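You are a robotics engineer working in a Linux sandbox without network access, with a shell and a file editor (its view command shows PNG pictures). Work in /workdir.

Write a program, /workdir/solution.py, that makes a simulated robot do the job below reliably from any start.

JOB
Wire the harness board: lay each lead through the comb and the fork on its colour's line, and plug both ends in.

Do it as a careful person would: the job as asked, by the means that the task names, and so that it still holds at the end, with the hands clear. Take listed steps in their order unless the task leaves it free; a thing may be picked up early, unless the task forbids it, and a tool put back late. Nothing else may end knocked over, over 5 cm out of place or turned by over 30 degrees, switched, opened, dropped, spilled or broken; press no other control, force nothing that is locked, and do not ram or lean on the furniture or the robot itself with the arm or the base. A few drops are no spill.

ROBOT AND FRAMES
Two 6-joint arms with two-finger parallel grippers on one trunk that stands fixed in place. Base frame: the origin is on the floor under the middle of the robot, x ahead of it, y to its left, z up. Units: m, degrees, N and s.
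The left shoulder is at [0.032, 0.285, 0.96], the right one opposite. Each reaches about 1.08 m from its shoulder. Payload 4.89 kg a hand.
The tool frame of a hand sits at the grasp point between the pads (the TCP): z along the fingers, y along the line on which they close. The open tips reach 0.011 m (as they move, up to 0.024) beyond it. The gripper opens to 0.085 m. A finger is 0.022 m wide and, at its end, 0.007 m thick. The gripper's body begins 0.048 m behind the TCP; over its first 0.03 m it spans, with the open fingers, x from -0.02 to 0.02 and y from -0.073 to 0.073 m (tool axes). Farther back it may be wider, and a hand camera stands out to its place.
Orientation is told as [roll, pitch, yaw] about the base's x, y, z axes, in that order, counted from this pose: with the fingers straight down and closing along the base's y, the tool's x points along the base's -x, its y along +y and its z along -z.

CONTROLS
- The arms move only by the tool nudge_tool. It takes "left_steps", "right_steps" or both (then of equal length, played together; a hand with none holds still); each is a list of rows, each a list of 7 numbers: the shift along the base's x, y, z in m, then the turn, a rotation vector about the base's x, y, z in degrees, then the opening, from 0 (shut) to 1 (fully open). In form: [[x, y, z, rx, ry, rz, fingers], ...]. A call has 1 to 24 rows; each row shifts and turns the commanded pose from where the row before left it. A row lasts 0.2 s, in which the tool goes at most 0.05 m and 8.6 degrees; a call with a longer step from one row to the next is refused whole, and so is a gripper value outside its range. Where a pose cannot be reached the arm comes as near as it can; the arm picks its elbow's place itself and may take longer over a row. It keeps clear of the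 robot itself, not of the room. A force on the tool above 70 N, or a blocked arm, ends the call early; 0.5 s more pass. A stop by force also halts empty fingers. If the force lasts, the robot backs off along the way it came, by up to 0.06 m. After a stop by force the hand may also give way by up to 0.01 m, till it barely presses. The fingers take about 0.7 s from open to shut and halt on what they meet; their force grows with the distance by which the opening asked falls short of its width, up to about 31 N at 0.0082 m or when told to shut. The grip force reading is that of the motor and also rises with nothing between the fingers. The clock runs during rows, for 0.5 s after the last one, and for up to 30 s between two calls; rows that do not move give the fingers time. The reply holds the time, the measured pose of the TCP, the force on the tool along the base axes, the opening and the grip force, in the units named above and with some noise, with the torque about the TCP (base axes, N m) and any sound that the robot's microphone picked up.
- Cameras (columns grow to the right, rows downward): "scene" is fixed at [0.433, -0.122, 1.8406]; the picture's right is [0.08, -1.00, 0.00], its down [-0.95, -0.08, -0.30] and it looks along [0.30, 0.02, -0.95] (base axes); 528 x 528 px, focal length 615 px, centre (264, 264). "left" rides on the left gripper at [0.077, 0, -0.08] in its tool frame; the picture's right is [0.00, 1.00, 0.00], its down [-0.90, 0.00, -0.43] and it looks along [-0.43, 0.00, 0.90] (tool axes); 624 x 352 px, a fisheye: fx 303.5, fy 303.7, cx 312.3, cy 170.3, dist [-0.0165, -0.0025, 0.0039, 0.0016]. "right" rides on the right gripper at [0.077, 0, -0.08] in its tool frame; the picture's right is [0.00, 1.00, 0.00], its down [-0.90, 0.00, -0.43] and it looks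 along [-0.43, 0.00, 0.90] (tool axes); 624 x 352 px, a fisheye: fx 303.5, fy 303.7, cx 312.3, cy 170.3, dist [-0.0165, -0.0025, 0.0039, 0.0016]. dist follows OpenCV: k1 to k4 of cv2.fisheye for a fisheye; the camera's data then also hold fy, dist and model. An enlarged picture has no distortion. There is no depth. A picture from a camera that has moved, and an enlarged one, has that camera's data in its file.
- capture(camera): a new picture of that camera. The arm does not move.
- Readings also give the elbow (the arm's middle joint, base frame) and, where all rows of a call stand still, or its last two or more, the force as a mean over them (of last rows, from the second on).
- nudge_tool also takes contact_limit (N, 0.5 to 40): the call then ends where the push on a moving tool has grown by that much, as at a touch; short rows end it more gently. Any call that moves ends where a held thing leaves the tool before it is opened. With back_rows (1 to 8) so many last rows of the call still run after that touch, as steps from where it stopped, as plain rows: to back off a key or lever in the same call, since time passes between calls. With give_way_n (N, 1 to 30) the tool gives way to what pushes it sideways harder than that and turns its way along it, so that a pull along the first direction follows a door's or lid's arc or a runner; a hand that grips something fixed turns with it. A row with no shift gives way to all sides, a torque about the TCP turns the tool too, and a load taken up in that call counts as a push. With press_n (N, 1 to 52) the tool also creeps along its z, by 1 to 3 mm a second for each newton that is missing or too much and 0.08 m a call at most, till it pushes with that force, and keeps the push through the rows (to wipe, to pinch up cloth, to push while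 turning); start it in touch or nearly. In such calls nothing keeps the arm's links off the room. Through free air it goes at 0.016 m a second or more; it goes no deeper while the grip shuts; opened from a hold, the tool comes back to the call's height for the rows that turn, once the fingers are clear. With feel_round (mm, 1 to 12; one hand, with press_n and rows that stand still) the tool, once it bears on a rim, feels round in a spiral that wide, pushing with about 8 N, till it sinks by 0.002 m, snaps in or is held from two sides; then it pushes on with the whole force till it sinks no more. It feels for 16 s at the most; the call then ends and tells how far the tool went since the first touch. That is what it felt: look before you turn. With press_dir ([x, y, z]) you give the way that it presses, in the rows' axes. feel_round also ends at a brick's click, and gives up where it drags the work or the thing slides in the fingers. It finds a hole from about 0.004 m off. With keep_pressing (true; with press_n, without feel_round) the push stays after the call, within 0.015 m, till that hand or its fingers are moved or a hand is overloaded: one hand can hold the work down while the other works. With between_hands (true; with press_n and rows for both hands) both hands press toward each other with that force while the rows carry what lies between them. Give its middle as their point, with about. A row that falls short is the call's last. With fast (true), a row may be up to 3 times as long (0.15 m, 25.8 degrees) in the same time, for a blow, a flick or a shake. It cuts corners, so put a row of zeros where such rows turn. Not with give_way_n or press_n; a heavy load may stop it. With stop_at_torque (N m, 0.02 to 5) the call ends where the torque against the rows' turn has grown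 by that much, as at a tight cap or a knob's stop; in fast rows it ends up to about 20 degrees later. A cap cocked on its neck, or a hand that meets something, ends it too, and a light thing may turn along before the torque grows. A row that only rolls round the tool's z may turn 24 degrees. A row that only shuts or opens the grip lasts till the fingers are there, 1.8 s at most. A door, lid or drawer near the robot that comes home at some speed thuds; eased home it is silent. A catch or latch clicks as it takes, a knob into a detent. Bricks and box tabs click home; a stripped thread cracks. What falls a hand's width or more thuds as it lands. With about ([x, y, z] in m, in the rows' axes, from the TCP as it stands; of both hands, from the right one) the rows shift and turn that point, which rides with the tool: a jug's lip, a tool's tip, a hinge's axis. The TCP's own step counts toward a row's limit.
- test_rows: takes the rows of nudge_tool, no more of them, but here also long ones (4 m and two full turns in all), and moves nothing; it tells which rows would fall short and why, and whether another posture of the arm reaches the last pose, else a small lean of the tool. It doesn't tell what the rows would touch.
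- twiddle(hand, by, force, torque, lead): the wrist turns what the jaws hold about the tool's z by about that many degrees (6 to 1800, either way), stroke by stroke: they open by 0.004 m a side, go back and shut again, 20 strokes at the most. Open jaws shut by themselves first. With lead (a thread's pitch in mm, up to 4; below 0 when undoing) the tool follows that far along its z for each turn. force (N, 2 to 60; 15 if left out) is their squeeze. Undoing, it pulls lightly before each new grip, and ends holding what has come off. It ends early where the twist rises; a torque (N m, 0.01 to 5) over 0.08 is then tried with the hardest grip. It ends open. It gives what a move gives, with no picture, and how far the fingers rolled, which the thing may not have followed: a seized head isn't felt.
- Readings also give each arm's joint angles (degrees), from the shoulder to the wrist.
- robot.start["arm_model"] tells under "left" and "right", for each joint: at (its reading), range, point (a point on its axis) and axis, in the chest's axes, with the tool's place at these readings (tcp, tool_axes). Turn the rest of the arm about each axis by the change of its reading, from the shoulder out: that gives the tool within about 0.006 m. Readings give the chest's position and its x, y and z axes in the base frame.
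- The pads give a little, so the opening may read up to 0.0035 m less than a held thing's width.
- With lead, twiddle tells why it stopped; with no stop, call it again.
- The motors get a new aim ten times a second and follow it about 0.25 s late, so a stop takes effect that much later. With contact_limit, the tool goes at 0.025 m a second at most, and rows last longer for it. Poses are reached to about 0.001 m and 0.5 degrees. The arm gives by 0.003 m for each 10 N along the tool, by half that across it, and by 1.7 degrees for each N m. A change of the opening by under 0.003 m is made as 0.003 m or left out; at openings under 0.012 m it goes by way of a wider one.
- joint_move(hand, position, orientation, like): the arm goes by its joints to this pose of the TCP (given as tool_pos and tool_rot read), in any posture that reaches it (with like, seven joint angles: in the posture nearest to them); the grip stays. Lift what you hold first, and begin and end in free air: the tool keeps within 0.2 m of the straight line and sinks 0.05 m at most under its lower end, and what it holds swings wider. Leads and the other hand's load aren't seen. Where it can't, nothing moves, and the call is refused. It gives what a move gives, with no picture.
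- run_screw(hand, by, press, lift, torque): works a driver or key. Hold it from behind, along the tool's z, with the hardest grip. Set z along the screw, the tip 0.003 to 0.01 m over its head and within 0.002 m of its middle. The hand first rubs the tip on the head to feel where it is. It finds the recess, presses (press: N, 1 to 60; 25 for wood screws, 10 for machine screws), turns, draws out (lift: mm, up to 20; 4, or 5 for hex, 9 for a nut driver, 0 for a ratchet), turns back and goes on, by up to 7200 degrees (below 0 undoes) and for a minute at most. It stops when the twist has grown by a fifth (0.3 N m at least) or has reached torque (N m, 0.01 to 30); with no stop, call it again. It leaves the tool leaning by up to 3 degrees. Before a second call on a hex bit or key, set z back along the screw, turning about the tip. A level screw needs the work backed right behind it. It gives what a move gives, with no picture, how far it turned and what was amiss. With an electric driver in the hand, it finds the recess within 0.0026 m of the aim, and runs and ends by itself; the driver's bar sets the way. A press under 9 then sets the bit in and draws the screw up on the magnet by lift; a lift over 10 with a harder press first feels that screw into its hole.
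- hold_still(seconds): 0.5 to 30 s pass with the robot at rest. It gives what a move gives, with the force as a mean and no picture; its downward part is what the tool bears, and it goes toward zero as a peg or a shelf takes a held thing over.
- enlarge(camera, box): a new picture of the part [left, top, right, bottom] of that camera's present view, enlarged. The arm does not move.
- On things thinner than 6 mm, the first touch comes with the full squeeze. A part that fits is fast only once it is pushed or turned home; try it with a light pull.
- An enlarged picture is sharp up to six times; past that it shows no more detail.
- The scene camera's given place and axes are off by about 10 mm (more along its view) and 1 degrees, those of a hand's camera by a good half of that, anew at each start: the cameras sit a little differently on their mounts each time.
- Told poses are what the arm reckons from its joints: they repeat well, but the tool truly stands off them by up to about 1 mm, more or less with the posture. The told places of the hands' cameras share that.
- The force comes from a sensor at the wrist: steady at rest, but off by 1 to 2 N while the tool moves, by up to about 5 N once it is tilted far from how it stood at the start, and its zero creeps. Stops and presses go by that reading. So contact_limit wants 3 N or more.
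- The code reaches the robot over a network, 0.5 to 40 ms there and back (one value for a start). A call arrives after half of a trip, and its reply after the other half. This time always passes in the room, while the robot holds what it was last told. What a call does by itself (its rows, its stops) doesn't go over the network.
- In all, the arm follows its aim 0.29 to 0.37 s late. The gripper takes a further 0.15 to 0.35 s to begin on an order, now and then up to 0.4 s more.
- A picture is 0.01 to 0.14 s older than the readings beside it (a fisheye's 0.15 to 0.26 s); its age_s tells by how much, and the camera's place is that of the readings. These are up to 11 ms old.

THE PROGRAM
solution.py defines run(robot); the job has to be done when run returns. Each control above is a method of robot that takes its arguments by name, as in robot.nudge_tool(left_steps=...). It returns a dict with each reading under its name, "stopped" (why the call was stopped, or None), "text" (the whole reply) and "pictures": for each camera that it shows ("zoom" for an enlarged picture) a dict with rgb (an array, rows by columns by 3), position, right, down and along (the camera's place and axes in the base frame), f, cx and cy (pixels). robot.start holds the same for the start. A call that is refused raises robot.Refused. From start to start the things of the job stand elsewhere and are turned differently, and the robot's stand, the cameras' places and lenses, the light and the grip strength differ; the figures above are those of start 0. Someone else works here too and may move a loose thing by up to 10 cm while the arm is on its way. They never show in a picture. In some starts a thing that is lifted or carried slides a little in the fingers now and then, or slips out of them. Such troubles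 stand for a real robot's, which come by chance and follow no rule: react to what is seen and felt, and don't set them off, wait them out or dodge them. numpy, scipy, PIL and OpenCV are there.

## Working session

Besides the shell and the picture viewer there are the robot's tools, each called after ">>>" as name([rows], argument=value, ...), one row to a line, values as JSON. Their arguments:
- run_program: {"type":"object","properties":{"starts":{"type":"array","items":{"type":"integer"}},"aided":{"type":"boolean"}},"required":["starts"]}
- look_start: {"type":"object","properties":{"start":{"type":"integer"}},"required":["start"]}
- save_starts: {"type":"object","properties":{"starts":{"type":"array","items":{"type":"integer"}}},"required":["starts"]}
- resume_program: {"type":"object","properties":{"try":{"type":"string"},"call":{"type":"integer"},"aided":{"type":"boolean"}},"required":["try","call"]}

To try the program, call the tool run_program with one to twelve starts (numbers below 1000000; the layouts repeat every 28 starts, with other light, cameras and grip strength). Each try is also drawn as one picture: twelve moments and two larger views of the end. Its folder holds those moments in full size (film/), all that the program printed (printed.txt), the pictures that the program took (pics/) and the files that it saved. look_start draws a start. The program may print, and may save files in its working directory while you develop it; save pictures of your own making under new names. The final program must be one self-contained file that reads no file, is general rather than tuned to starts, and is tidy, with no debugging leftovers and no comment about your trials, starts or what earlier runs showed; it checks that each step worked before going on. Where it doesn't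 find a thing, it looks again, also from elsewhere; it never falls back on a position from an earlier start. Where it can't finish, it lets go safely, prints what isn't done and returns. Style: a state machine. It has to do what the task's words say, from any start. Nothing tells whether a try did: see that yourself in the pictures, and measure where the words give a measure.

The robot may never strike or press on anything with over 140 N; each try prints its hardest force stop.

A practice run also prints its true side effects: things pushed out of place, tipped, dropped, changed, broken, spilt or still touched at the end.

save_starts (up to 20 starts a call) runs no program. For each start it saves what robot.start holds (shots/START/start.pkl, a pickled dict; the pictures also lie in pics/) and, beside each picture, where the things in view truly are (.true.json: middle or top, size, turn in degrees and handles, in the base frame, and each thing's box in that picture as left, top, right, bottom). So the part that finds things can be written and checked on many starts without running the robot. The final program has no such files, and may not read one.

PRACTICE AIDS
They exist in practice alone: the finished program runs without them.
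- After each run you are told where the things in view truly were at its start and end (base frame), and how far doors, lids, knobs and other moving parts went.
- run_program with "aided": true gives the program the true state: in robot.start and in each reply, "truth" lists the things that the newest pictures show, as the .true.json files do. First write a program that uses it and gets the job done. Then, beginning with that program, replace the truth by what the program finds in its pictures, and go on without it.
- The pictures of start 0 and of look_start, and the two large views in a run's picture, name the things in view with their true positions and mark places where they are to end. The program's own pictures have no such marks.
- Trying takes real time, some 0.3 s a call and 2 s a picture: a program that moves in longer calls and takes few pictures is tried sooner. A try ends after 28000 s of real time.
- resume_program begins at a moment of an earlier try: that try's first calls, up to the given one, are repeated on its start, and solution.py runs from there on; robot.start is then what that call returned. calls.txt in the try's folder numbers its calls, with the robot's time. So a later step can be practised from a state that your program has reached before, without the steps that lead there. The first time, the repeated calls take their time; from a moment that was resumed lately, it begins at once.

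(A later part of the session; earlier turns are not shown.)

```bash
cd /workdir && cat src/f_machine.py
```

```text
# --------------------------------------------------------------------------
# The state machine
# --------------------------------------------------------------------------

PARKED = Pose((0.38, 0.50, 1.05), attitude(60))
SEARCHES = [(PARKED, "scene"), (Pose((0.25, 0.62, 1.05), attitude(60)), "scene"),
            (Pose((0.55, 0.20, 1.20), attitude(0)), "left"), (Pose((0.55, 0.20, 1.20), attitude(0)), "right")]
TILES = [mm(x, y, 0) for x in (200, -100) for y in (400, 0, -400)]
TILE_WIDTH = 0.42
END_OF = {"left": "junction", "right": "holder"}
STANDOFF = 24 * MM
PUSH_FORCE, PULL_FORCE = 28.0, 2.5
PULLS = mm(3, 4.5, 6, 7.5)
CATENARY = 0.55
OVER_PINS, BETWEEN_PINS = 60 * MM, 22 * MM
WATCH_Y, WATCH_Z = 150 * MM, 260 * MM
CURLS = [((30, 40, 40, 30), mm(50, 42, 35, 32)), ((35, 35, 35, 25), mm(60, 50, 48, 42)),
         ((10, 0, 0, 0), mm(60, 50, 48, 42))]
IN_SLOT = SLOT_PITCH / 2 - MM
PULLING_HOOKS, HOLDING_HOOKS, PUSHING_HOOKS = (40,), (40, 30), (30, 20, 12)
DRAW_FORCE, DRAW_STROKE, CORD_GIVE = 36.0, 10 * MM, 1.2 * MM
MAX_SETBACKS = 12
MAX_RELOCATIONS = 6
MAX_CHART_PULLS, MAX_CHART_MOVES = 10, 15
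BALKS_BEFORE_TUG = 2
MAX_STEPS = 500


def plug_at(boot, way, pitch=0.0):
    """The plug with its boot's end at this place and its nose along a level way, raised by pitch."""
    return Pose(boot, turn((bearing(way) - 90) * EZ) @ turn(pitch * EX)) @ Pose(-BOOT_END)


class Wiring:
    """Each state is a method that returns the next state; Trouble leads to recover."""

    def __init__(self, robot):
        self.rig = Rig(robot)
        self.overview = None
        self.bench = None
        self.line = None
        self.seated = {line: set() for line in LINES}
        self.wired = set()
        self.setbacks = collections.Counter()
        self.loose = {}
        self.held = {}
        self.awkward = set()
        self.relocations = collections.Counter()
        self.balks = collections.Counter()
        self.curls = collections.Counter()
        self.chart_home = None
        self.chart_moves = 0
        self.disturbed = False

    def run(self):
        state = self.find_board
        for _ in range(MAX_STEPS):
            try:
                state = state()
            except (Trouble, self.rig.robot.Refused) as trouble:
                self.note(trouble)
                state = self.recover
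            if state is None:
                break
        else:
            self.recover()
            self.park()
        missing = [line.name for line in LINES if line not in self.wired]
        print("Not wired: " + ", ".join(missing) if missing else "All four leads are wired.")

    def note(self, setback):
        print(f"{self.line.name if self.line else 'board'}: {setback}")
        self.setbacks[self.line] += 1

    def balk(self, hands, why):
        """Counts a vain attempt at these hands' plugs, and gives the Trouble to raise."""
        self.balks.update((self.line, hand) for hand in hands)
        return Trouble(why)

    # Moves and looks that several states share

    def move(self, paths, gaps=None, **options):
        """A move that has to go through, with no plug lost on the way."""
        stopped = self.rig.move(paths, gaps, **options)
        if any(self.rig.gap(hand) < 10 * MM for hand in self.held):
            raise Trouble("a plug has slipped out of the fingers")
        if "pop" in (self.rig.reading.get("heard") or ""):
            raise Trouble("a plug has been pulled out")
        if stopped:
            raise Trouble(stopped)

    def park(self, left=PARKED):
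        """Takes the left hand to a pose in the base frame and the right one to its mirror image."""
        right = Pose(left.p * (1, -1, 1), attitude(-yaw_and_lean(left.R)[0]))
        self.rig.move({hand: [self.rig.board.inv() @ pose] for hand, pose in zip(HANDS, (left, right))},
                      {hand: GRASP_GAP for hand in HANDS}, settle=1)

    def overlook(self):
        """Overlapping views of the bench from the scene camera."""
        size = np.array(self.overview.rgb.shape[1::-1])
        half = size.min() / 5
        bench = self.overview.pixels(np.array([(x, y, 0.0) for x, y in itertools.product(*np.linspace(*BENCH_AREA, 20).T)]))
        middles = map(np.array, itertools.product(*np.linspace(half, size - half, 3).T))
        return [self.rig.zoom("scene", middle, half) for middle in middles
                if np.abs(bench - middle).max(axis=1).min() < 0.7 * half]

    def scout(self):
        """Views of the whole bench from the hands' cameras."""
        views = []
        for tile in TILES:
            hand = "left" if tile[1] >= 0 else "right"
            self.move({hand: [self.rig.within_reach(hand, looking_at(tile, TILE_WIDTH, attitude(0)), tile)]}, settle=2)
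            views.append(self.rig.enlarge(hand, tile, TILE_WIDTH))
        self.park()
        return views

    def plug_of(self, hand):
        """Where the plug that is this hand's business is now."""
        if hand in self.held:
            return self.rig.tool(hand) @ self.held[hand]
        return self.loose.get(hand) or self.line.seat(END_OF[hand])

    def room(self, hand, with_chart=True):
        others = [plug for other, plug in self.loose.items() if other != hand]
        return Room(self.rig, hand, self.bench.relief(self.line, others, with_chart))

    def spots(self, hand, room, change=0.0):
        other = OTHER[hand]
        return itertools.islice(room.spots(self.plug_of(hand), self.plug_of(other), self.line.cord_length,
                                           other not in self.loose, change), 60)

    def holding(self, hand, plug):
        """The tool pose that puts the held plug there, leaned if the arm needs it."""
        return self.rig.within_reach(hand, plug @ self.held[hand].inv(), plug(BOOT_END))

    def trailing(self, corners, height):
        """The right hand's pose from which the cord hangs in a flat catenary.

        The cord runs from a plug's boot over the corners, and passes the last one at this height.
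        """
        legs = np.diff(level(np.array(corners)), axis=0)
        distance, way = np.linalg.norm(legs, axis=1).sum(), unit(legs[-1])
        first = (height - corners[0][2]) / distance - distance / CATENARY / 2
        last = math.asinh(self.line.cord_length / CATENARY + math.sinh(first))
        boot = (level(corners[-1]) + (CATENARY * (last - first) - distance) * way
                + (corners[0][2] + CATENARY * (math.cosh(last) - math.cosh(first))) * EZ)
        return self.holding("right", plug_at(boot, way, min(25.0, math.degrees(math.atan(math.sinh(last))))))

    def descend(self, tools, touch=3.5):
        """Lowers the fingers the last bit, stopping at a touch."""
        stopped = self.rig.move({hand: [tool] for hand, tool in tools.items()}, step=3 * MM, contact_limit=touch)
        if any(length(self.rig.tool(hand).p - tool.p) > 6 * MM for hand, tool in tools.items()):
            raise self.balk([hand for hand in tools if hand in (stopped or "")], "something is in the fingers' way")

    def shut(self, plugs, width):
        """Shuts each hand on its plug."""
        self.rig.grip(plugs, 0.0)
        gripped = [hand for hand in plugs if abs(self.rig.gap(hand) - width) < 2.5 * MM]
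        for hand in gripped:
            self.held[hand] = self.rig.tool(hand).inv() @ plugs[hand]
            self.loose.pop(hand, None)
        if len(gripped) < len(plugs):
            raise self.balk(set(plugs) - set(gripped), "the fingers have missed a plug")

    def let_go(self, hand, gap):
        """Opens the fingers and lifts them clear."""
        self.rig.grip([hand], gap)
        self.held.pop(hand, None)
        self.lift_clear(hand)

    def lift_clear(self, hand):
        clear = backed(self.rig.tool(hand), 25 * MM)
        self.rig.go(hand, clear, self.rig.within_reach(hand, clear.shifted(max(0.0, HOVER - clear.p[2]) * EZ)))

    def put_down(self, hand, room, way):
        """Sets the plug down and opens as wide as there is room, since its cord may turn it."""
        self.move({hand: way[:-1]}, step=25 * MM)
        self.rig.go(hand, way[-1].shifted(-1.5 * MM * EZ), step=3 * MM, contact_limit=3.5)
        plug, width = self.plug_of(hand), round(self.rig.gap(hand), 3)
        self.let_go(hand, next((gap for gap in width + mm(24, 18, 12) if room.allows(way[-1], gap)), width + 8 * MM))
        self.loose[hand] = flat_plug(plug.p, bearing(plug.R[:, 1]))

    def reach_down(self, hand, tool, gap):
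        self.move({hand: [backed(tool, APPROACH).shifted(40 * MM * EZ), backed(tool, APPROACH)]}, {hand: gap})
        self.descend({hand: backed(tool, -2 * MM)})

    def nip(self, hand, room, spots):
        """Moves a loose plug to the first of the spots to which there is a way."""
        self.relocations[self.line, hand] += 1
        if self.relocations[self.line, hand] % MAX_RELOCATIONS == 0:
            raise self.balk([hand], "a plug does not stay where it is put")
        plug = self.loose[hand]
        holds = list(itertools.islice(room.holds(plug), 24))
        plans = ((tool, width, room.way_to(spot, tool, plug, width)) for spot in spots for tool, width in holds)
        tool, width, way = next((plan for plan in plans if plan[2]), (None, None, None))
        if way is None:
            raise self.balk([hand] * BALKS_BEFORE_TUG, "a plug lies where it cannot be taken")
        self.reach_down(hand, tool, width + 6 * MM)
        self.shut({hand: plug}, width)
        self.put_down(hand, room, way)

    def straddle(self, hand, tool, side):
        """Brings the open fingers astride the chart's edge."""
        ready = backed(ajar(tool, side), 70 * MM)
        self.move({hand: [ready.shifted(40 * MM * EZ), ready]}, {hand: FULL_GAP})
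        self.descend({hand: ajar(tool, side)}, 8)

    def withdraw(self, hand, side):
        """Takes the fingers off the chart's edge."""
        loose = ajar(self.rig.tool(hand), side)
        self.rig.go(hand, loose, backed(loose, 70 * MM), backed(loose, 70 * MM).shifted(40 * MM * EZ), step=20 * MM)

    def slide_chart(self, hand, goal, hooks):
        """Slides the chart's edge on this hand's side to where it is when the chart stands at the goal."""
        self.chart_moves += 1
        step = (self.bench.chart.inv() @ goal).six()
        charts = [self.bench.chart @ Pose.of(share * step) for share in np.linspace(0, 1, 5)]
        tools = self.room(hand, with_chart=False).chart_holds(charts, hand, hooks)
        if tools is None:
            raise Trouble("the chart is out of reach")
        self.straddle(hand, tools[0], hand)
        self.rig.go(hand, *tools, step=5 * MM, contact_limit=10)
        self.withdraw(hand, hand)

    def chart_pusher(self):
        """The hand that can push the chart back toward its place, if it stands off it."""
        if self.bench.chart is None or self.chart_moves >= MAX_CHART_MOVES:
            return None
        offsets = {}
        for hand in HANDS:
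            back, left, _ = (self.chart_home.inv() @ self.bench.chart)(SIDE[hand] * CHART_HALF * EY)
            offsets[hand] = max(-back, SIDE[hand] * left - CHART_HALF)
        hand = max(offsets, key=offsets.get)
        return hand if offsets[hand] > 25 * MM else None

    def look_at_hold(self, hand):
        """Measures how the plug sits in the fingers; gives the view that showed it."""
        tool = self.rig.tool(hand)
        plug = tool @ self.held[hand]
        view = self.rig.enlarge(hand, plug(10 * MM * EY), 75 * MM)
        starts = [plug @ Pose(mm(0, ahead, -lower), turn(pitch * EX))
                  for pitch in (0, 20, -20) for ahead, lower in ((0, 0), (5, 0), (-5, 0), (0, 4))]
        plug, share = best_plug_fit(view, self.line.channel, starts, spread(mm(0.7, 4, 4), (10, 0.4, 0.4)), tool)
        if share < 0.55:
            raise Trouble("the plug does not sit properly in the fingers")
        self.held[hand] = tool.inv() @ plug
        return view

    def plug_in(self, hand):
        """Pushes the plug home from the standoff; another plug in hand goes along."""
        seat = self.line.seat(END_OF[hand])
        inward = seat.R[:, 1]
        followers = {other: self.rig.tool(other).shifted(STANDOFF * inward) for other in self.held if other != hand}

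        def at(depth):
            return {name: [pose.shifted(depth * inward)] for name, pose in {hand: home, **followers}.items()}

        for _ in range(4):
            view = self.look_at_hold(hand)
            seen = view.camera.inv() @ self.rig.tool(hand)
            align_view(view, mm(2.4, 1.5, 0.8, 0.5), spread(1.5 * MM, 0.1))
            home = seat @ (view.camera @ seen @ self.held[hand]).inv() @ self.rig.tool(hand)
            if not clears_board(home(hand_points(2 * BODY_HALF[0]))):
                raise Trouble("the plug has slid too far in the fingers")
            if length(at(-STANDOFF)[hand][0].p - self.rig.tool(hand).p) < 5 * MM:
                self.move(at(-13 * MM), settle=2)
                idle = self.rig.force(hand) @ inward
                self.rig.move(at(14 * MM), step=2 * MM, loaded=True, contact_limit=PUSH_FORCE)
                depth = (self.rig.tool(hand).p - home.p) @ inward
                for pull in PULLS if depth > -1.5 * MM else ():
                    self.move(at(depth - pull), settle=3, loaded=True)
                    if self.rig.force(hand) @ inward - idle > PULL_FORCE:
                        self.move(at(depth - 1.2 * MM))
                        self.seated[self.line].add(END_OF[hand])
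                        return self.let_go(hand, 27 * MM)
            self.move(at(-STANDOFF), step=10 * MM, settle=2)
        raise Trouble(f"the plug does not go home in the {END_OF[hand]}")

    @staticmethod
    def watching(x, y=WATCH_Y):
        """The left hand's pose whose camera looks down the board from over this place."""
        R = attitude(90, -45 * EX)
        return Pose(np.array([x, y, WATCH_Z]) - R @ CAMERA_MOUNT.p, R)

    def lay(self, corners):
        """Sights the cord over the last corner, a slot, and lowers it in; tells whether it went in.

        The cord is stiff and wavy, so the hand's aim is corrected by what the other hand's camera sees.
        """
        *before, gate = corners
        ways = unit(np.diff(level(np.array(corners)), axis=0))
        camera = self.watching(*(gate - min(0.115, WATCH_Y - gate[1]) * ways[-1])[:2])
        aim, wanted = gate.copy(), 6 * MM * (ways[-1] - ways[0])[0]

        def offset(*heights):
            self.move({"left": [camera] * len(heights),
                       "right": [self.trailing([*before, aim], height) for height in heights]}, step=25 * MM, settle=2)
            view = self.rig.enlarge("left", gate + heights[-1] * EZ, 0.11)
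            return cord_offset(view, self.line.channel, gate, heights[-1])

        for _ in range(10):
            seen = offset(OVER_PINS)
            if seen is None:
                break
            aim -= np.clip(1.2 * (seen - wanted), -18 * MM, 18 * MM) * EX
            if abs(seen - wanted) < 4 * MM:
< truncated lines 309-375 >
...inv()
        return self.survey

    def survey(self):
        """Maps the bench and chooses the next lead: one that is begun, else the topmost and nearest."""
        self.line, self.loose, self.disturbed = None, {}, False
        self.park()
        views = self.overlook() if self.overview else self.scout()
        for line, ends in self.seated.items():
            ends -= {end for end in ends if not shows_seated(views, line, end)}
        self.wired = {line for line in self.wired if len(self.seated[line]) == 2}
        todo = [line for line in LINES if line not in self.wired and self.setbacks[line] < MAX_SETBACKS]
        bench = Bench(views, self.seated)
        if not all(bench.plugs[line] or "holder" in self.seated[line] for line in todo):
            bench = Bench(self.scout() + views, self.seated)
        self.bench, self.chart_home = bench, self.chart_home or bench.chart
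        if self.chart_moves and self.chart_pusher() and not any(map(bench.snag, todo)):
            return self.restore_chart
        if not todo:
            return self.inspect
        found = [line for line in todo if bench.plugs[line] or "holder" in self.seated[line]]
        if not found:
            self.setbacks.update(todo)
            raise Trouble("no loose lead is to be seen")
        self.line = line = min(found, key=lambda line: (
            not self.seated[line], bench.burden(line) + 0.9 * bool(bench.snag(line)) + 0.2 * self.setbacks[line],
            max((plug.p[0] for plug in bench.plugs[line]), default=0.0)))
        self.loose = dict(zip([hand for hand in HANDS if END_OF[hand] not in self.seated[line]], bench.plugs[line]))
        if "holder" in self.seated[line]:
            return functools.partial(self.unplug, "right")
        for hand in self.loose:
            if self.balks[line, hand] >= BALKS_BEFORE_TUG:
                return functools.partial(self.tug, hand)
        return self.look

    def look(self):
        """Hovers over the lead's loose plugs and measures them closely."""
        snag = self.bench.snag(self.line)
        hands = [snag] if snag in self.loose else list(self.loose)
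        crowded = len(hands) == 2 and self.loose["left"].p[1] - self.loose["right"].p[1] < HANDS_APART
        if crowded:
            hands = ["left" if self.loose["left"].p[1] + self.loose["right"].p[1] > 0 else "right"]
        rooms = {hand: self.room(hand) for hand in hands}
        unseen = list(hands)
        for swing in (0, 40, -40):
            self.move({hand: [rooms[hand].lookout(self.loose[hand], swing)] for hand in unseen},
                      {hand: GRASP_GAP for hand in unseen}, settle=2)
            for hand in list(unseen):
                guess = self.loose[hand]
                view = self.rig.enlarge(hand, guess.p, 0.09)
                if length(guess.p - self.line.seat(END_OF[hand]).p) < 35 * MM and sticks_in(view, self.line, END_OF[hand]):
                    return functools.partial(self.unplug, hand)
                plug = locate_plug(view, self.line.channel, guess)
                if plug is not None and length(plug.p - guess.p) < 15 * MM:
                    self.loose[hand] = plug
                    unseen.remove(hand)
                elif self.disturbed:
                    return self.survey
                elif plug is not None:
                    raise Trouble("the lead has been moved")
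            if not unseen:
                if snag in self.loose:
                    return self.unsnag
                self.awkward = {hand for hand in hands if crowded or rooms[hand].grasp(self.loose[hand]) is None}
                return self.relocate if self.awkward else self.grasp
        raise self.balk(unseen, "a plug is not where it was")

    def unsnag(self):
        """Takes the next step toward freeing a cord that is caught in the slit along the chart's foot.

        It is drawn out at the slit's nearer end while the other hand holds the chart there.  Where that
        hand cannot reach, the plug is first brought forward and the chart's corner swung after it.
        """
        hand, chart = self.bench.snag(self.line), self.bench.chart
        plug, room, far_room = self.loose[hand], self.room(hand), self.room(OTHER[hand], with_chart=False)
        stops = far_room.chart_holds([chart], hand, HOLDING_HOOKS)
        if stops:
            return functools.partial(self.draw_out, hand, stops[0])
        if plug.p[0] > BOARD_HALF[0] + 100 * MM:
            spots = [flat_plug((BOARD_HALF[0] + gap, plug.p[1], TABLE_Z + BODY_HALF[2]), 90 * SIDE[hand])
                     for gap in mm(40, 55, 70)]
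            self.nip(hand, room, spots)
            return self.survey
        goals = (swung(chart, hand).shifted(-SIDE[hand] * inward * EY) for inward in mm(*range(10, 160, 10)))
        goal = next((goal for goal in goals if far_room.chart_holds([goal], hand, HOLDING_HOOKS, 20 * MM)), None)
        if goal is None or self.chart_moves >= MAX_CHART_PULLS:
            raise Trouble("the chart does not come within reach")
        self.slide_chart(hand, goal, PULLING_HOOKS)
        return self.survey

    def draw_out(self, hand, stop):
        """Pulls the plug away along the chart's foot until its cord has come easily for a good stretch.

        A plug held by its flanks is cocked, which keeps it from being drawn out of the fingers.
        """
        plug, fence = self.loose[hand], KDTree(stop(hand_points(FULL_GAP)))
        holds = [(min(fence.query(tool(hand_points(width)))[0].min(), 25 * MM), tool, width)
                 for tool, width in self.room(hand).holds(plug)]
        if not holds:
            raise self.balk([hand] * BALKS_BEFORE_TUG, "a plug lies where it cannot be taken")
        _, tool, width = max(holds, key=lambda hold: hold[0])
        self.reach_down(hand, tool, width + 6 * MM)
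        self.shut({hand: plug}, width)
        self.chart_moves += 1
        self.straddle(OTHER[hand], stop, hand)
        start = self.rig.tool(hand).shifted(8 * MM * EZ)
        self.move({hand: [start]}, settle=2)
        idle, easy = self.rig.force(hand), 0.0
        cock = SIDE[hand] * 40 * (width < 2 * BODY_HALF[1])
        for travel in np.arange(DRAW_STROKE, BENCH_AREA[1][1] - 100 * MM - abs(start.p[1]), DRAW_STROKE):
            tool = start.shifted(SIDE[hand] * travel * EY) @ Pose(R=turn(cock * min(1.0, travel / 0.04) * EZ))
            stopped = self.rig.go(hand, tool, step=3 * MM, settle=2, loaded=True)
            pull = length(self.rig.force(hand) - idle)
            easy = easy + DRAW_STROKE if pull < 3.5 else 0.0
            if stopped or pull > DRAW_FORCE or easy > 55 * MM:
                break
        self.rig.go(hand, self.rig.tool(hand).shifted(-SIDE[hand] * pull * CORD_GIVE * EY), step=5 * MM)
        self.rig.go(hand, self.rig.tool(hand).shifted(-7 * MM * EZ), step=3 * MM, contact_limit=3.5)
        self.let_go(hand, width + 8 * MM)
        self.withdraw(OTHER[hand], hand)
        if easy < 55 * MM:
            raise Trouble("the cord has not come out of the chart's foot")
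        return self.survey

    def restore_chart(self):
        self.slide_chart(self.chart_pusher(), self.chart_home, PUSHING_HOOKS)
        return self.survey

    def relocate(self):
        """Moves a plug that cannot be grasped as it lies to a spot where it can."""
        hand = max(self.awkward, key=lambda hand: self.loose[hand].p[0])
        room = self.room(hand)
        self.nip(hand, room, self.spots(hand, room, self.relocations[self.line, hand] % MAX_RELOCATIONS * 20 * MM))
        self.disturbed = True
        return self.look

    def tug(self, hand):
        """Brings a plug that the fingers cannot get at out into the open by its cord."""
        del self.balks[self.line, hand]
        plug, cord = self.loose[hand], self.bench.cords[self.line]
        if length(cord[0] - plug.p) > length(cord[-1] - plug.p):
            cord = cord[::-1]
        room = Room(self.rig, hand, self.bench.relief(self.line, list(self.loose.values())))
        spots = list(self.spots(hand, room))
        plans = ((tool, room.way_by_cord(spot, tool, plug)) for tool in room.cord_holds(cord) for spot in spots)
        tool, way = next((plan for plan in plans if plan[1]), (None, None))
        if way is None:
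            raise Trouble("a cord lies where it cannot be taken")
        self.reach_down(hand, backed(tool, 2 * MM), CORD_GAP)
        self.rig.grip([hand], 0.0)
        self.rig.go(hand, *way, step=5 * MM, contact_limit=8)
        self.let_go(hand, CORD_GAP)
        return self.survey

    def grasp(self):
        tools = {hand: self.room(hand).grasp(plug) for hand, plug in self.loose.items()}
        self.move({hand: [backed(tool, 55 * MM), backed(tool, APPROACH)] for hand, tool in tools.items()}, settle=1)
        self.descend(tools)
        self.shut(dict(self.loose), 2 * BODY_HALF[0])
        self.move({hand: [self.rig.tool(hand).shifted(45 * MM * EZ)] for hand in tools}, contact_limit=10, settle=1)
        return self.carry if "left" in tools else self.lay_comb

    def carry(self):
        """Lifts the lead clear by both plugs and brings it before the junction, hanging over its comb slot."""
        line = self.line
        for hand in HANDS:
            self.look_at_hold(hand)
        left, right = (self.plug_of(hand)(BOOT_END) for hand in HANDS)
        ready = line.seat("junction").shifted(-STANDOFF * EY)
        along, way = unit(level(right - left)), unit(level(line.comb - ready(BOOT_END)))
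        span = line.cord_length - 12 * MM
        middle = np.array([((left[0] + right[0]) / 2 + ready.p[0]) / 2, (left[1] + right[1]) / 2, 0.13])
        self.move({hand: [self.holding(hand, plug_at(middle - SIDE[hand] * along * span / 2, -SIDE[hand] * along))]
                   for hand in HANDS}, contact_limit=10)
        above = ready.shifted(0.11 * EZ)
        self.move({"left": [self.holding("left", plug) for plug in (above, ready)],
                   "right": [self.holding("right", plug_at(above(BOOT_END) + span * unit(way + 0.25 * EZ), way, 20)),
                             self.trailing([ready(BOOT_END), line.comb - STANDOFF * EY], OVER_PINS + 10 * MM)]}, step=30 * MM, settle=2)
        return self.plug_junction

    def plug_junction(self):
        self.plug_in("left")
        return self.lay_comb if self.held else self.survey

    def lay_comb(self):
        self.look_at_hold("right")
        tool = self.rig.tool("right")
        if tool.p[2] < 0.1:
            self.move({"right": [tool.shifted(25 * MM * EZ + 5 * MM * EY)]}, contact_limit=10)
        if not self.lay([self.line.seat("junction")(BOOT_END), self.line.comb]):
            return self.lay_again("the cord does not drop into the comb")
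        return self.lay_fork

    def lay_fork(self):
        if not self.lay([self.line.seat("junction")(BOOT_END), self.line.comb, self.line.fork]):
            return self.lay_again("the cord does not drop into the fork")
        return self.lay_slack

    def lay_slack(self):
        """Brings the plug before its holder, turned aside on the way so that the spare cord curls up behind it.

        Pushed straight back, the cord would slide through the fork and arch out of the comb.
        The plug's nose is kept raised, which bends the cord down onto the board.
        """
        line = self.line
        pitches, heights = CURLS[self.curls[line] % len(CURLS)]
        self.curls[line] += 1
        free = line.cord_length - length(line.comb - line.seat("junction")(BOOT_END)) - length(line.fork - line.comb)
        way, side = unit(line.fork - line.comb), np.sign(line.bow)
        askew = turn(-45 * side * EZ) @ -EY
        ready = line.seat("holder").shifted(STANDOFF * EY)
        boots = [line.fork + (free - 24 * MM) * way, line.fork + 0.8 * free * turn(line.bow * EZ) @ -EY,
                 level(ready(BOOT_END)) + mm(15 * side, -8, 0), level(ready(BOOT_END))]
        plugs = map(plug_at, boots + np.outer(heights, EZ), (way, askew, askew, -EY), pitches)
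        self.move({"right": [self.holding("right", plug) for plug in plugs] + [ready @ self.held["right"].inv()]},
                  step=20 * MM, settle=2)
        if self.strays([line]):
            return self.lay_again("the cord has come out of a slot")
        return self.plug_holder

    def plug_holder(self):
        self.plug_in("right")
        self.wired.add(self.line)
        return self.survey

    def unplug(self, hand):
        """Pulls a plug out of its socket, to be plugged in anew."""
        seat = self.line.seat(END_OF[hand])
        tool, inward = grasps(seat)[0], seat.R[:, 1]
        self.move({hand: [backed(tool, HOVER), backed(tool, APPROACH)]}, {hand: GRASP_GAP}, settle=1)
        self.descend({hand: tool})
        self.shut({hand: seat}, 2 * BODY_HALF[0])
        self.rig.go(hand, tool.shifted(-STANDOFF * inward), step=2 * MM, contact_limit=40)
        if (tool.p - self.rig.tool(hand).p) @ inward < STANDOFF / 2:
            self.let_go(hand, 27 * MM)
            raise Trouble(f"the plug does not come out of the {END_OF[hand]}")
        self.seated[self.line].discard(END_OF[hand])
        if hand == "left":
            return self.plug_junction
        return self.lay_comb if self.seated[self.line] else self.recover

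    def inspect(self):
        """Checks that every cord still lies in its slots; one that seems not to is looked at once more."""
        doubtful = self.strays(self.wired) if self.wired else set()
        strays = [line for line in LINES if line in doubtful and self.strays([line])]
        for line in strays:
            self.line = line
            self.note("the cord has come out of a slot")
            self.wired.remove(line)
        self.park()
        return self.survey if strays else None

    def recover(self):
        """Puts down whatever is held and lifts the hands clear."""
        for hand in HANDS:
            if hand in self.held and self.rig.gap(hand) < 1.5 * MM:
                self.loose[hand] = self.plug_of(hand)
                del self.held[hand]
        for hand in HANDS:
            try:
                if hand in self.held:
                    room, tool, plug = self.room(hand), self.rig.tool(hand), self.plug_of(hand)
                    ways = (room.way_to(spot, tool, plug, self.rig.gap(hand)) for spot in self.spots(hand, room))
                    way = next(filter(None, ways), None)
                    if way:
                        self.put_down(hand, room, way)
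                        continue
            except Trouble as trouble:
                print(f"while putting a plug down: {trouble}")
            if hand in self.held or self.rig.tool(hand).p[2] < HOVER:
                self.rig.go(hand, backed(self.rig.tool(hand), 12 * MM))
                self.let_go(hand, max(self.rig.gap(hand), GRASP_GAP))
        if self.setbacks[None] >= MAX_SETBACKS:
            self.park()
            return None
        return self.survey if self.bench else self.find_board


def run(robot):
    Wiring(robot).run()
```

```bash
cd /workdir && sed -n 300,380p src/f_machine.py; ls runs/033_start5; cat dev/hook.py; cat dev/x14.py
```

```text
            view = self.rig.enlarge("left", gate + heights[-1] * EZ, 0.11)
            return cord_offset(view, self.line.channel, gate, heights[-1])

        for _ in range(10):
            seen = offset(OVER_PINS)
            if seen is None:
                break
            aim -= np.clip(1.2 * (seen - wanted), -18 * MM, 18 * MM) * EX
            if abs(seen - wanted) < 4 * MM:
                seen = offset(OVER_PINS, BETWEEN_PINS)
                if seen is None or abs(seen) < IN_SLOT:
                    return seen is not None
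                self.move({"right": [self.trailing([*before, aim], OVER_PINS)]}, step=25 * MM)
                wanted -= math.copysign(5 * MM, seen)
                aim -= math.copysign(6 * MM, seen) * EX
        return False

    def lay_again(self, why):
        self.note(why)
        if self.setbacks[self.line] % 3 == 0:
            return self.recover
        return self.lay_comb

    def strays(self, lines):
        """Those of the lines whose cord is not seen to lie in both of its slots.

        It takes two views to tell; more are taken while a pin or another cord may be in the way.
        """
        doubtful = [(line, gate) for line in lines for gate in (line.comb, line.fork)]
        middle = np.mean([gate for _, gate in doubtful], axis=0)
        views = []
        for x in middle[0] + mm(45, -45, 0, 90, -90):
            self.move({"left": [self.watching(x)]}, settle=2)
            views.append(self.rig.enlarge("left", middle, 0.2))
            doubtful = [(line, gate) for line, gate in doubtful
                        if not any(lies_in(view, views[-1], line.channel, gate) for view in views[:-1])]
            if not doubtful:
                break
        return {line for line, _ in doubtful}

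    # States

    def find_board(self):
        """Finds the board roughly, with whichever camera shows all of it."""
        self.line = None
        for place, camera in SEARCHES:
            self.park(place)
            picture = self.rig.robot.capture(camera=camera)["pictures"][camera]
            distance = (picture["position"][2] - np.mean(BENCH_HEIGHTS)) / -picture["along"][2]
            for board in board_guesses(picture, distance):
                view = View(picture, board.inv() @ told_camera(picture))
                if acquire(view, distance) > 130:
                    self.rig.board, self.overview = board, view if camera == "scene" else None
                    return self.calibrate
        raise Trouble("the board is not to be seen")

    def calibrate(self):
        """Looks at the board from several sides to learn its exact pose and the cameras' errors."""
        rig, shots = self.rig, []
        targets = {"left": mm(0, 215, 10), "right": mm(0, -225, 10)}
        for yaw, lean, distance in ((90, (0, 0), 0.32), (90, (-28, 0), 0.27), (10, (0, -25), 0.25), (-50, (0, -5), 0.26)):
            self.move({hand: [rig.within_reach(hand, looking_at(targets[hand], distance, attitude(
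                yaw * SIDE[hand], (lean[0] * SIDE[hand], lean[1], 0))), targets[hand])] for hand in HANDS},
                {hand: FULL_GAP for hand in HANDS}, settle=2)
            for hand in HANDS:
                view = rig.enlarge(hand, targets[hand], 0.3)
                if acquire(view, distance) > 60:
                    mount = rig.told(hand) @ CAMERA_MOUNT
                    shots.append((hand, mount, view.camera @ told_camera(view.picture).inv() @ mount))
            if shots:
                rig.board, mount_errors, _ = solve_mounts(rig.board, shots)
                rig.mount_error.update(mount_errors)
        if any(sum(shot[0] == hand for shot in shots) < 2 for hand in HANDS):
            raise Trouble("the hands' cameras do not make out the board")
        if self.overview:
            rig.scene_error = rig.board @ self.overview.camera @ told_camera(self.overview.picture).inv()
        return self.survey

    def survey(self):
        """Maps the bench and chooses the next lead: one that is begun, else the topmost and nearest."""
        self.line, self.loose, self.disturbed = None, {}, False
calls.txt
film
film.png
log
out.txt
pics
printed.txt
snap_267_d_right.png
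snap_269_d_right.png
snap_271_d_right.png
snap_273_d_right.png
snap_275_d_right.png
snap_277_d_right.png
snap_279_d_right.png
snap_281_d_right.png
snap_283_d_right.png
snap_285_d_right.png
snap_287_d_right.png
solution.py


import pickle as _pk, time as _time, traceback as _tb, glob as _glob, os as _os
np.set_printoptions(precision=1,suppress=True,linewidth=200)
def six(P): return P.six()*[1e3,1e3,1e3,1,1,1]
_out=open('out.txt','w'); _print=print
def note(*a): _print(*a,file=_out,flush=True)
def print(*a): _print(*a); note('!!',*a)
class Rec:
    def __init__(s, robot, n=0):
        s._r=robot; s.start=robot.start; s.Refused=robot.Refused; s.n=n; s.clock=0; _os.makedirs('log',exist_ok=True)
    def __getattr__(s, name):
        f=getattr(s._r,name)
        def g(**kw):
            r=f(**kw); s.n+=1; s.clock=r.get('clock',s.clock)
            if name=='nudge_tool' and (r['stopped'] or r.get('heard')): note('     n%d'%s.n,(r['stopped'] or '')[:90],'|',r.get('heard'))
            return r
        return g
STATES=['find_board','calibrate','survey','look','relocate','grasp','carry','plug_junction','lay_comb','lay_fork','lay_slack','plug_holder','inspect','recover','unplug','unsnag','tug','draw_out','restore_chart']
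def vdump(v): return (v.picture,v.camera.six(),v.fingers)
def vload(t): return View(t[0],Pose.of(t[1]),t[2])
_enl=Rig.zoom
def _enlarge(s,name,point,width):
    v=_enl(s,name,point,width); v.n=s.robot.n
    _pk.dump((name,vdump(v),{h:s.tool(h).six() for h in HANDS}),open('log/v%03d.pkl'%v.n,'wb')); return v
Rig.zoom=_enlarge
_Bench=Bench.__init__
def _bench(s,views,seated):
    _Bench(s,views,seated); s.src=([_os.path.abspath('log/v%03d.pkl'%v.n) for v in views],{l.name:sorted(e) for l,e in seated.items()})
    note('   bench',{l.name:([np.r_[p.p[:2]*1e3,bearing(p.R[:,1])].round().astype(int).tolist() for p in s.plugs[l]],round(float(s.burden(l)),1)) for l in LINES if s.plugs[l]},'chart',s.chart and six(s.chart)[[0,1,5]],[l.name for l in LINES if s.snag(l)])
Bench.__init__=_bench
def _enc(x):
    if isinstance(x,Pose): return ('P',x.six())
    if isinstance(x,Line): return ('L',x.name)
    if isinstance(x,Bench): return ('B',x.src)
    if isinstance(x,View): return ('V',vdump(x))
    if isinstance(x,collections.Counter): return ('C',[(_enc(k),v) for k,v in x.items()])
    if isinstance(x,dict): return ('D',[(_enc(k),_enc(v)) for k,v in x.items()])
    if isinstance(x,set): return ('S',[_enc(k) for k in x])
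    if isinstance(x,list): return ('A',[_enc(k) for k in x])
    if isinstance(x,tuple): return ('T',[_enc(k) for k in x])
    return ('R',x)
def _dec(t):
    k,x=t; L={l.name:l for l in LINES}
    if k=='P': return Pose.of(x)
    if k=='L': return L[x]
    if k=='V': return vload(x)
    if k=='B':
        b=Bench.__new__(Bench); _Bench(b,[vload(_pk.load(open(f,'rb'))[1]) for f in x[0]],{L[n]:set(e) for n,e in x[1].items()}); b.src=x; return b
    if k=='C': return collections.Counter({_dec(a):b for a,b in x})
    if k=='D': return {_dec(a):_dec(b) for a,b in x}
    if k=='S': return {_dec(a) for a in x}
    if k=='A': return [_dec(a) for a in x]
    if k=='T': return tuple(_dec(a) for a in x)
    return x
RIGKEYS=('board','scene_error','mount_error','aim','opening','lens_on_tool')
def _wrap_state(name):
    f=getattr(Wiring,name)
    def g(s,*a):
        n=s.rig.robot.n; note('== n%d t%.0f %s %s'%(n,s.rig.robot.clock,name,s.line.name if s.line else ''))
        _pk.dump((name,_enc({k:v for k,v in s.__dict__.items() if k!='rig'}),_enc({k:getattr(s.rig,k) for k in RIGKEYS}),s.start_file),open('log/s%03d.pkl'%n,'wb'))
        if sum(s.setbacks.values())>=ABORT or s.rig.robot.clock>TMAX or STOP(name,s): note('ABORT'); raise Abort()
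        return f(s,*a)
    setattr(Wiring,name,g)
def _spy(owner,name,fmt):
    f=owner[name] if isinstance(owner,dict) else getattr(owner,name)
    def g(*a,**k):
        r=f(*a,**k); note('    ',name,fmt(r,*a)); return r
    if isinstance(owner,dict): owner[name]=g
    else: setattr(owner,name,g)
_spy(globals(),'best_plug_fit',lambda r,v,c,st,sg,tool=None:'n%d %s share %.2f'%(v.n,six(r[0]) if tool is None else six(Pose((0,0,0),GRIP_AXES).inv()@tool.inv()@r[0]),r[1]))
_spy(globals(),'cord_offset',lambda r,v,c,g,h:'n%d ch%d y%.0f %s'%(v.n,c,g[1]*1e3,None if r is None else round(r*1e3,1)))
_spy(globals(),'solve_mounts',lambda r,b,s:'%d shots %s worst %.1f'%(len(s),six(r[0]),r[2]))
_mv=Rig.move
def _move(s,paths,gaps=None,**k):
    r=_mv(s,paths,gaps,**k)
    if VERBOSE: note('       mv n%d'%s.robot.n,*['%s %s err %s F %s gap %.1f'%(h[0],s.tool(h).p*1e3,(s.tool(h).p-paths[h][-1].p)*1e3,s.force(h),s.gap(h)*1e3) for h in paths])
    return r
Rig.move=_move
class Abort(BaseException): pass
ABORT=3; TMAX=700; STOP=lambda name,w: False
VERBOSE=True; RESUME=None; MAIN=None
def run(robot):
    for name in STATES:
        if hasattr(Wiring,name): _wrap_state(name)
    try:
        if RESUME:
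            name,st,rg,sf=_pk.load(open('/workdir/runs/%s/log/s%03d.pkl'%RESUME[:2],'rb')); name=RESUME[2] if len(RESUME)>2 else name
            robot=Rec(robot,RESUME[1]); first=_pk.load(open(sf,'rb')); robot.start={**first,**{k:v for k,v in robot.start.items() if k!='pictures'}}
            w=Wiring(robot); w.__dict__.update(_dec(st)); w.rig.__dict__.update(_dec(rg)); w.start_file=sf
            w.find_board,real=(lambda: (w.__dict__.pop('find_board'),getattr(w,name))[1]),None
        else:
            robot=Rec(robot); w=Wiring(robot); w.start_file=_os.path.abspath('log/start.pkl'); _pk.dump(robot.start,open(w.start_file,'wb'))
        MAIN(w) if MAIN else w.run()
        note('end n%d t%.0f cpu %.0f'%(robot.n,robot.clock,_time.process_time()))
    except Abort: pass
    except Exception:
        note(_tb.format_exc()); raise

def snap(rig,tag,cams=('left','right')):
    for c in cams:
        pic=rig.robot.capture(camera=c)['pictures'][c]
        cv2.imwrite('snap_%03d_%s_%s.png'%(rig.robot.n,tag,c),pic['rgb'][...,::-1])
ABORT=100; TMAX=5000
_mv3=Rig.move
def _m(s,paths,gaps=None,**k):
    if not ON[0]: return _mv3(s,paths,gaps,**k)
    n=len(next(iter(paths.values())))
    for i in range(n):
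        r=_mv3(s,{h:[p[i]] for h,p in paths.items()},gaps,**k); snap(s,'d',tuple(paths))
        if r: return r
Rig.move=_m
ON=[False]
def STOP(name,w):
    ON[0]=name=='unsnag'
    return name=='survey'
RESUME=('032_start5',263)
```

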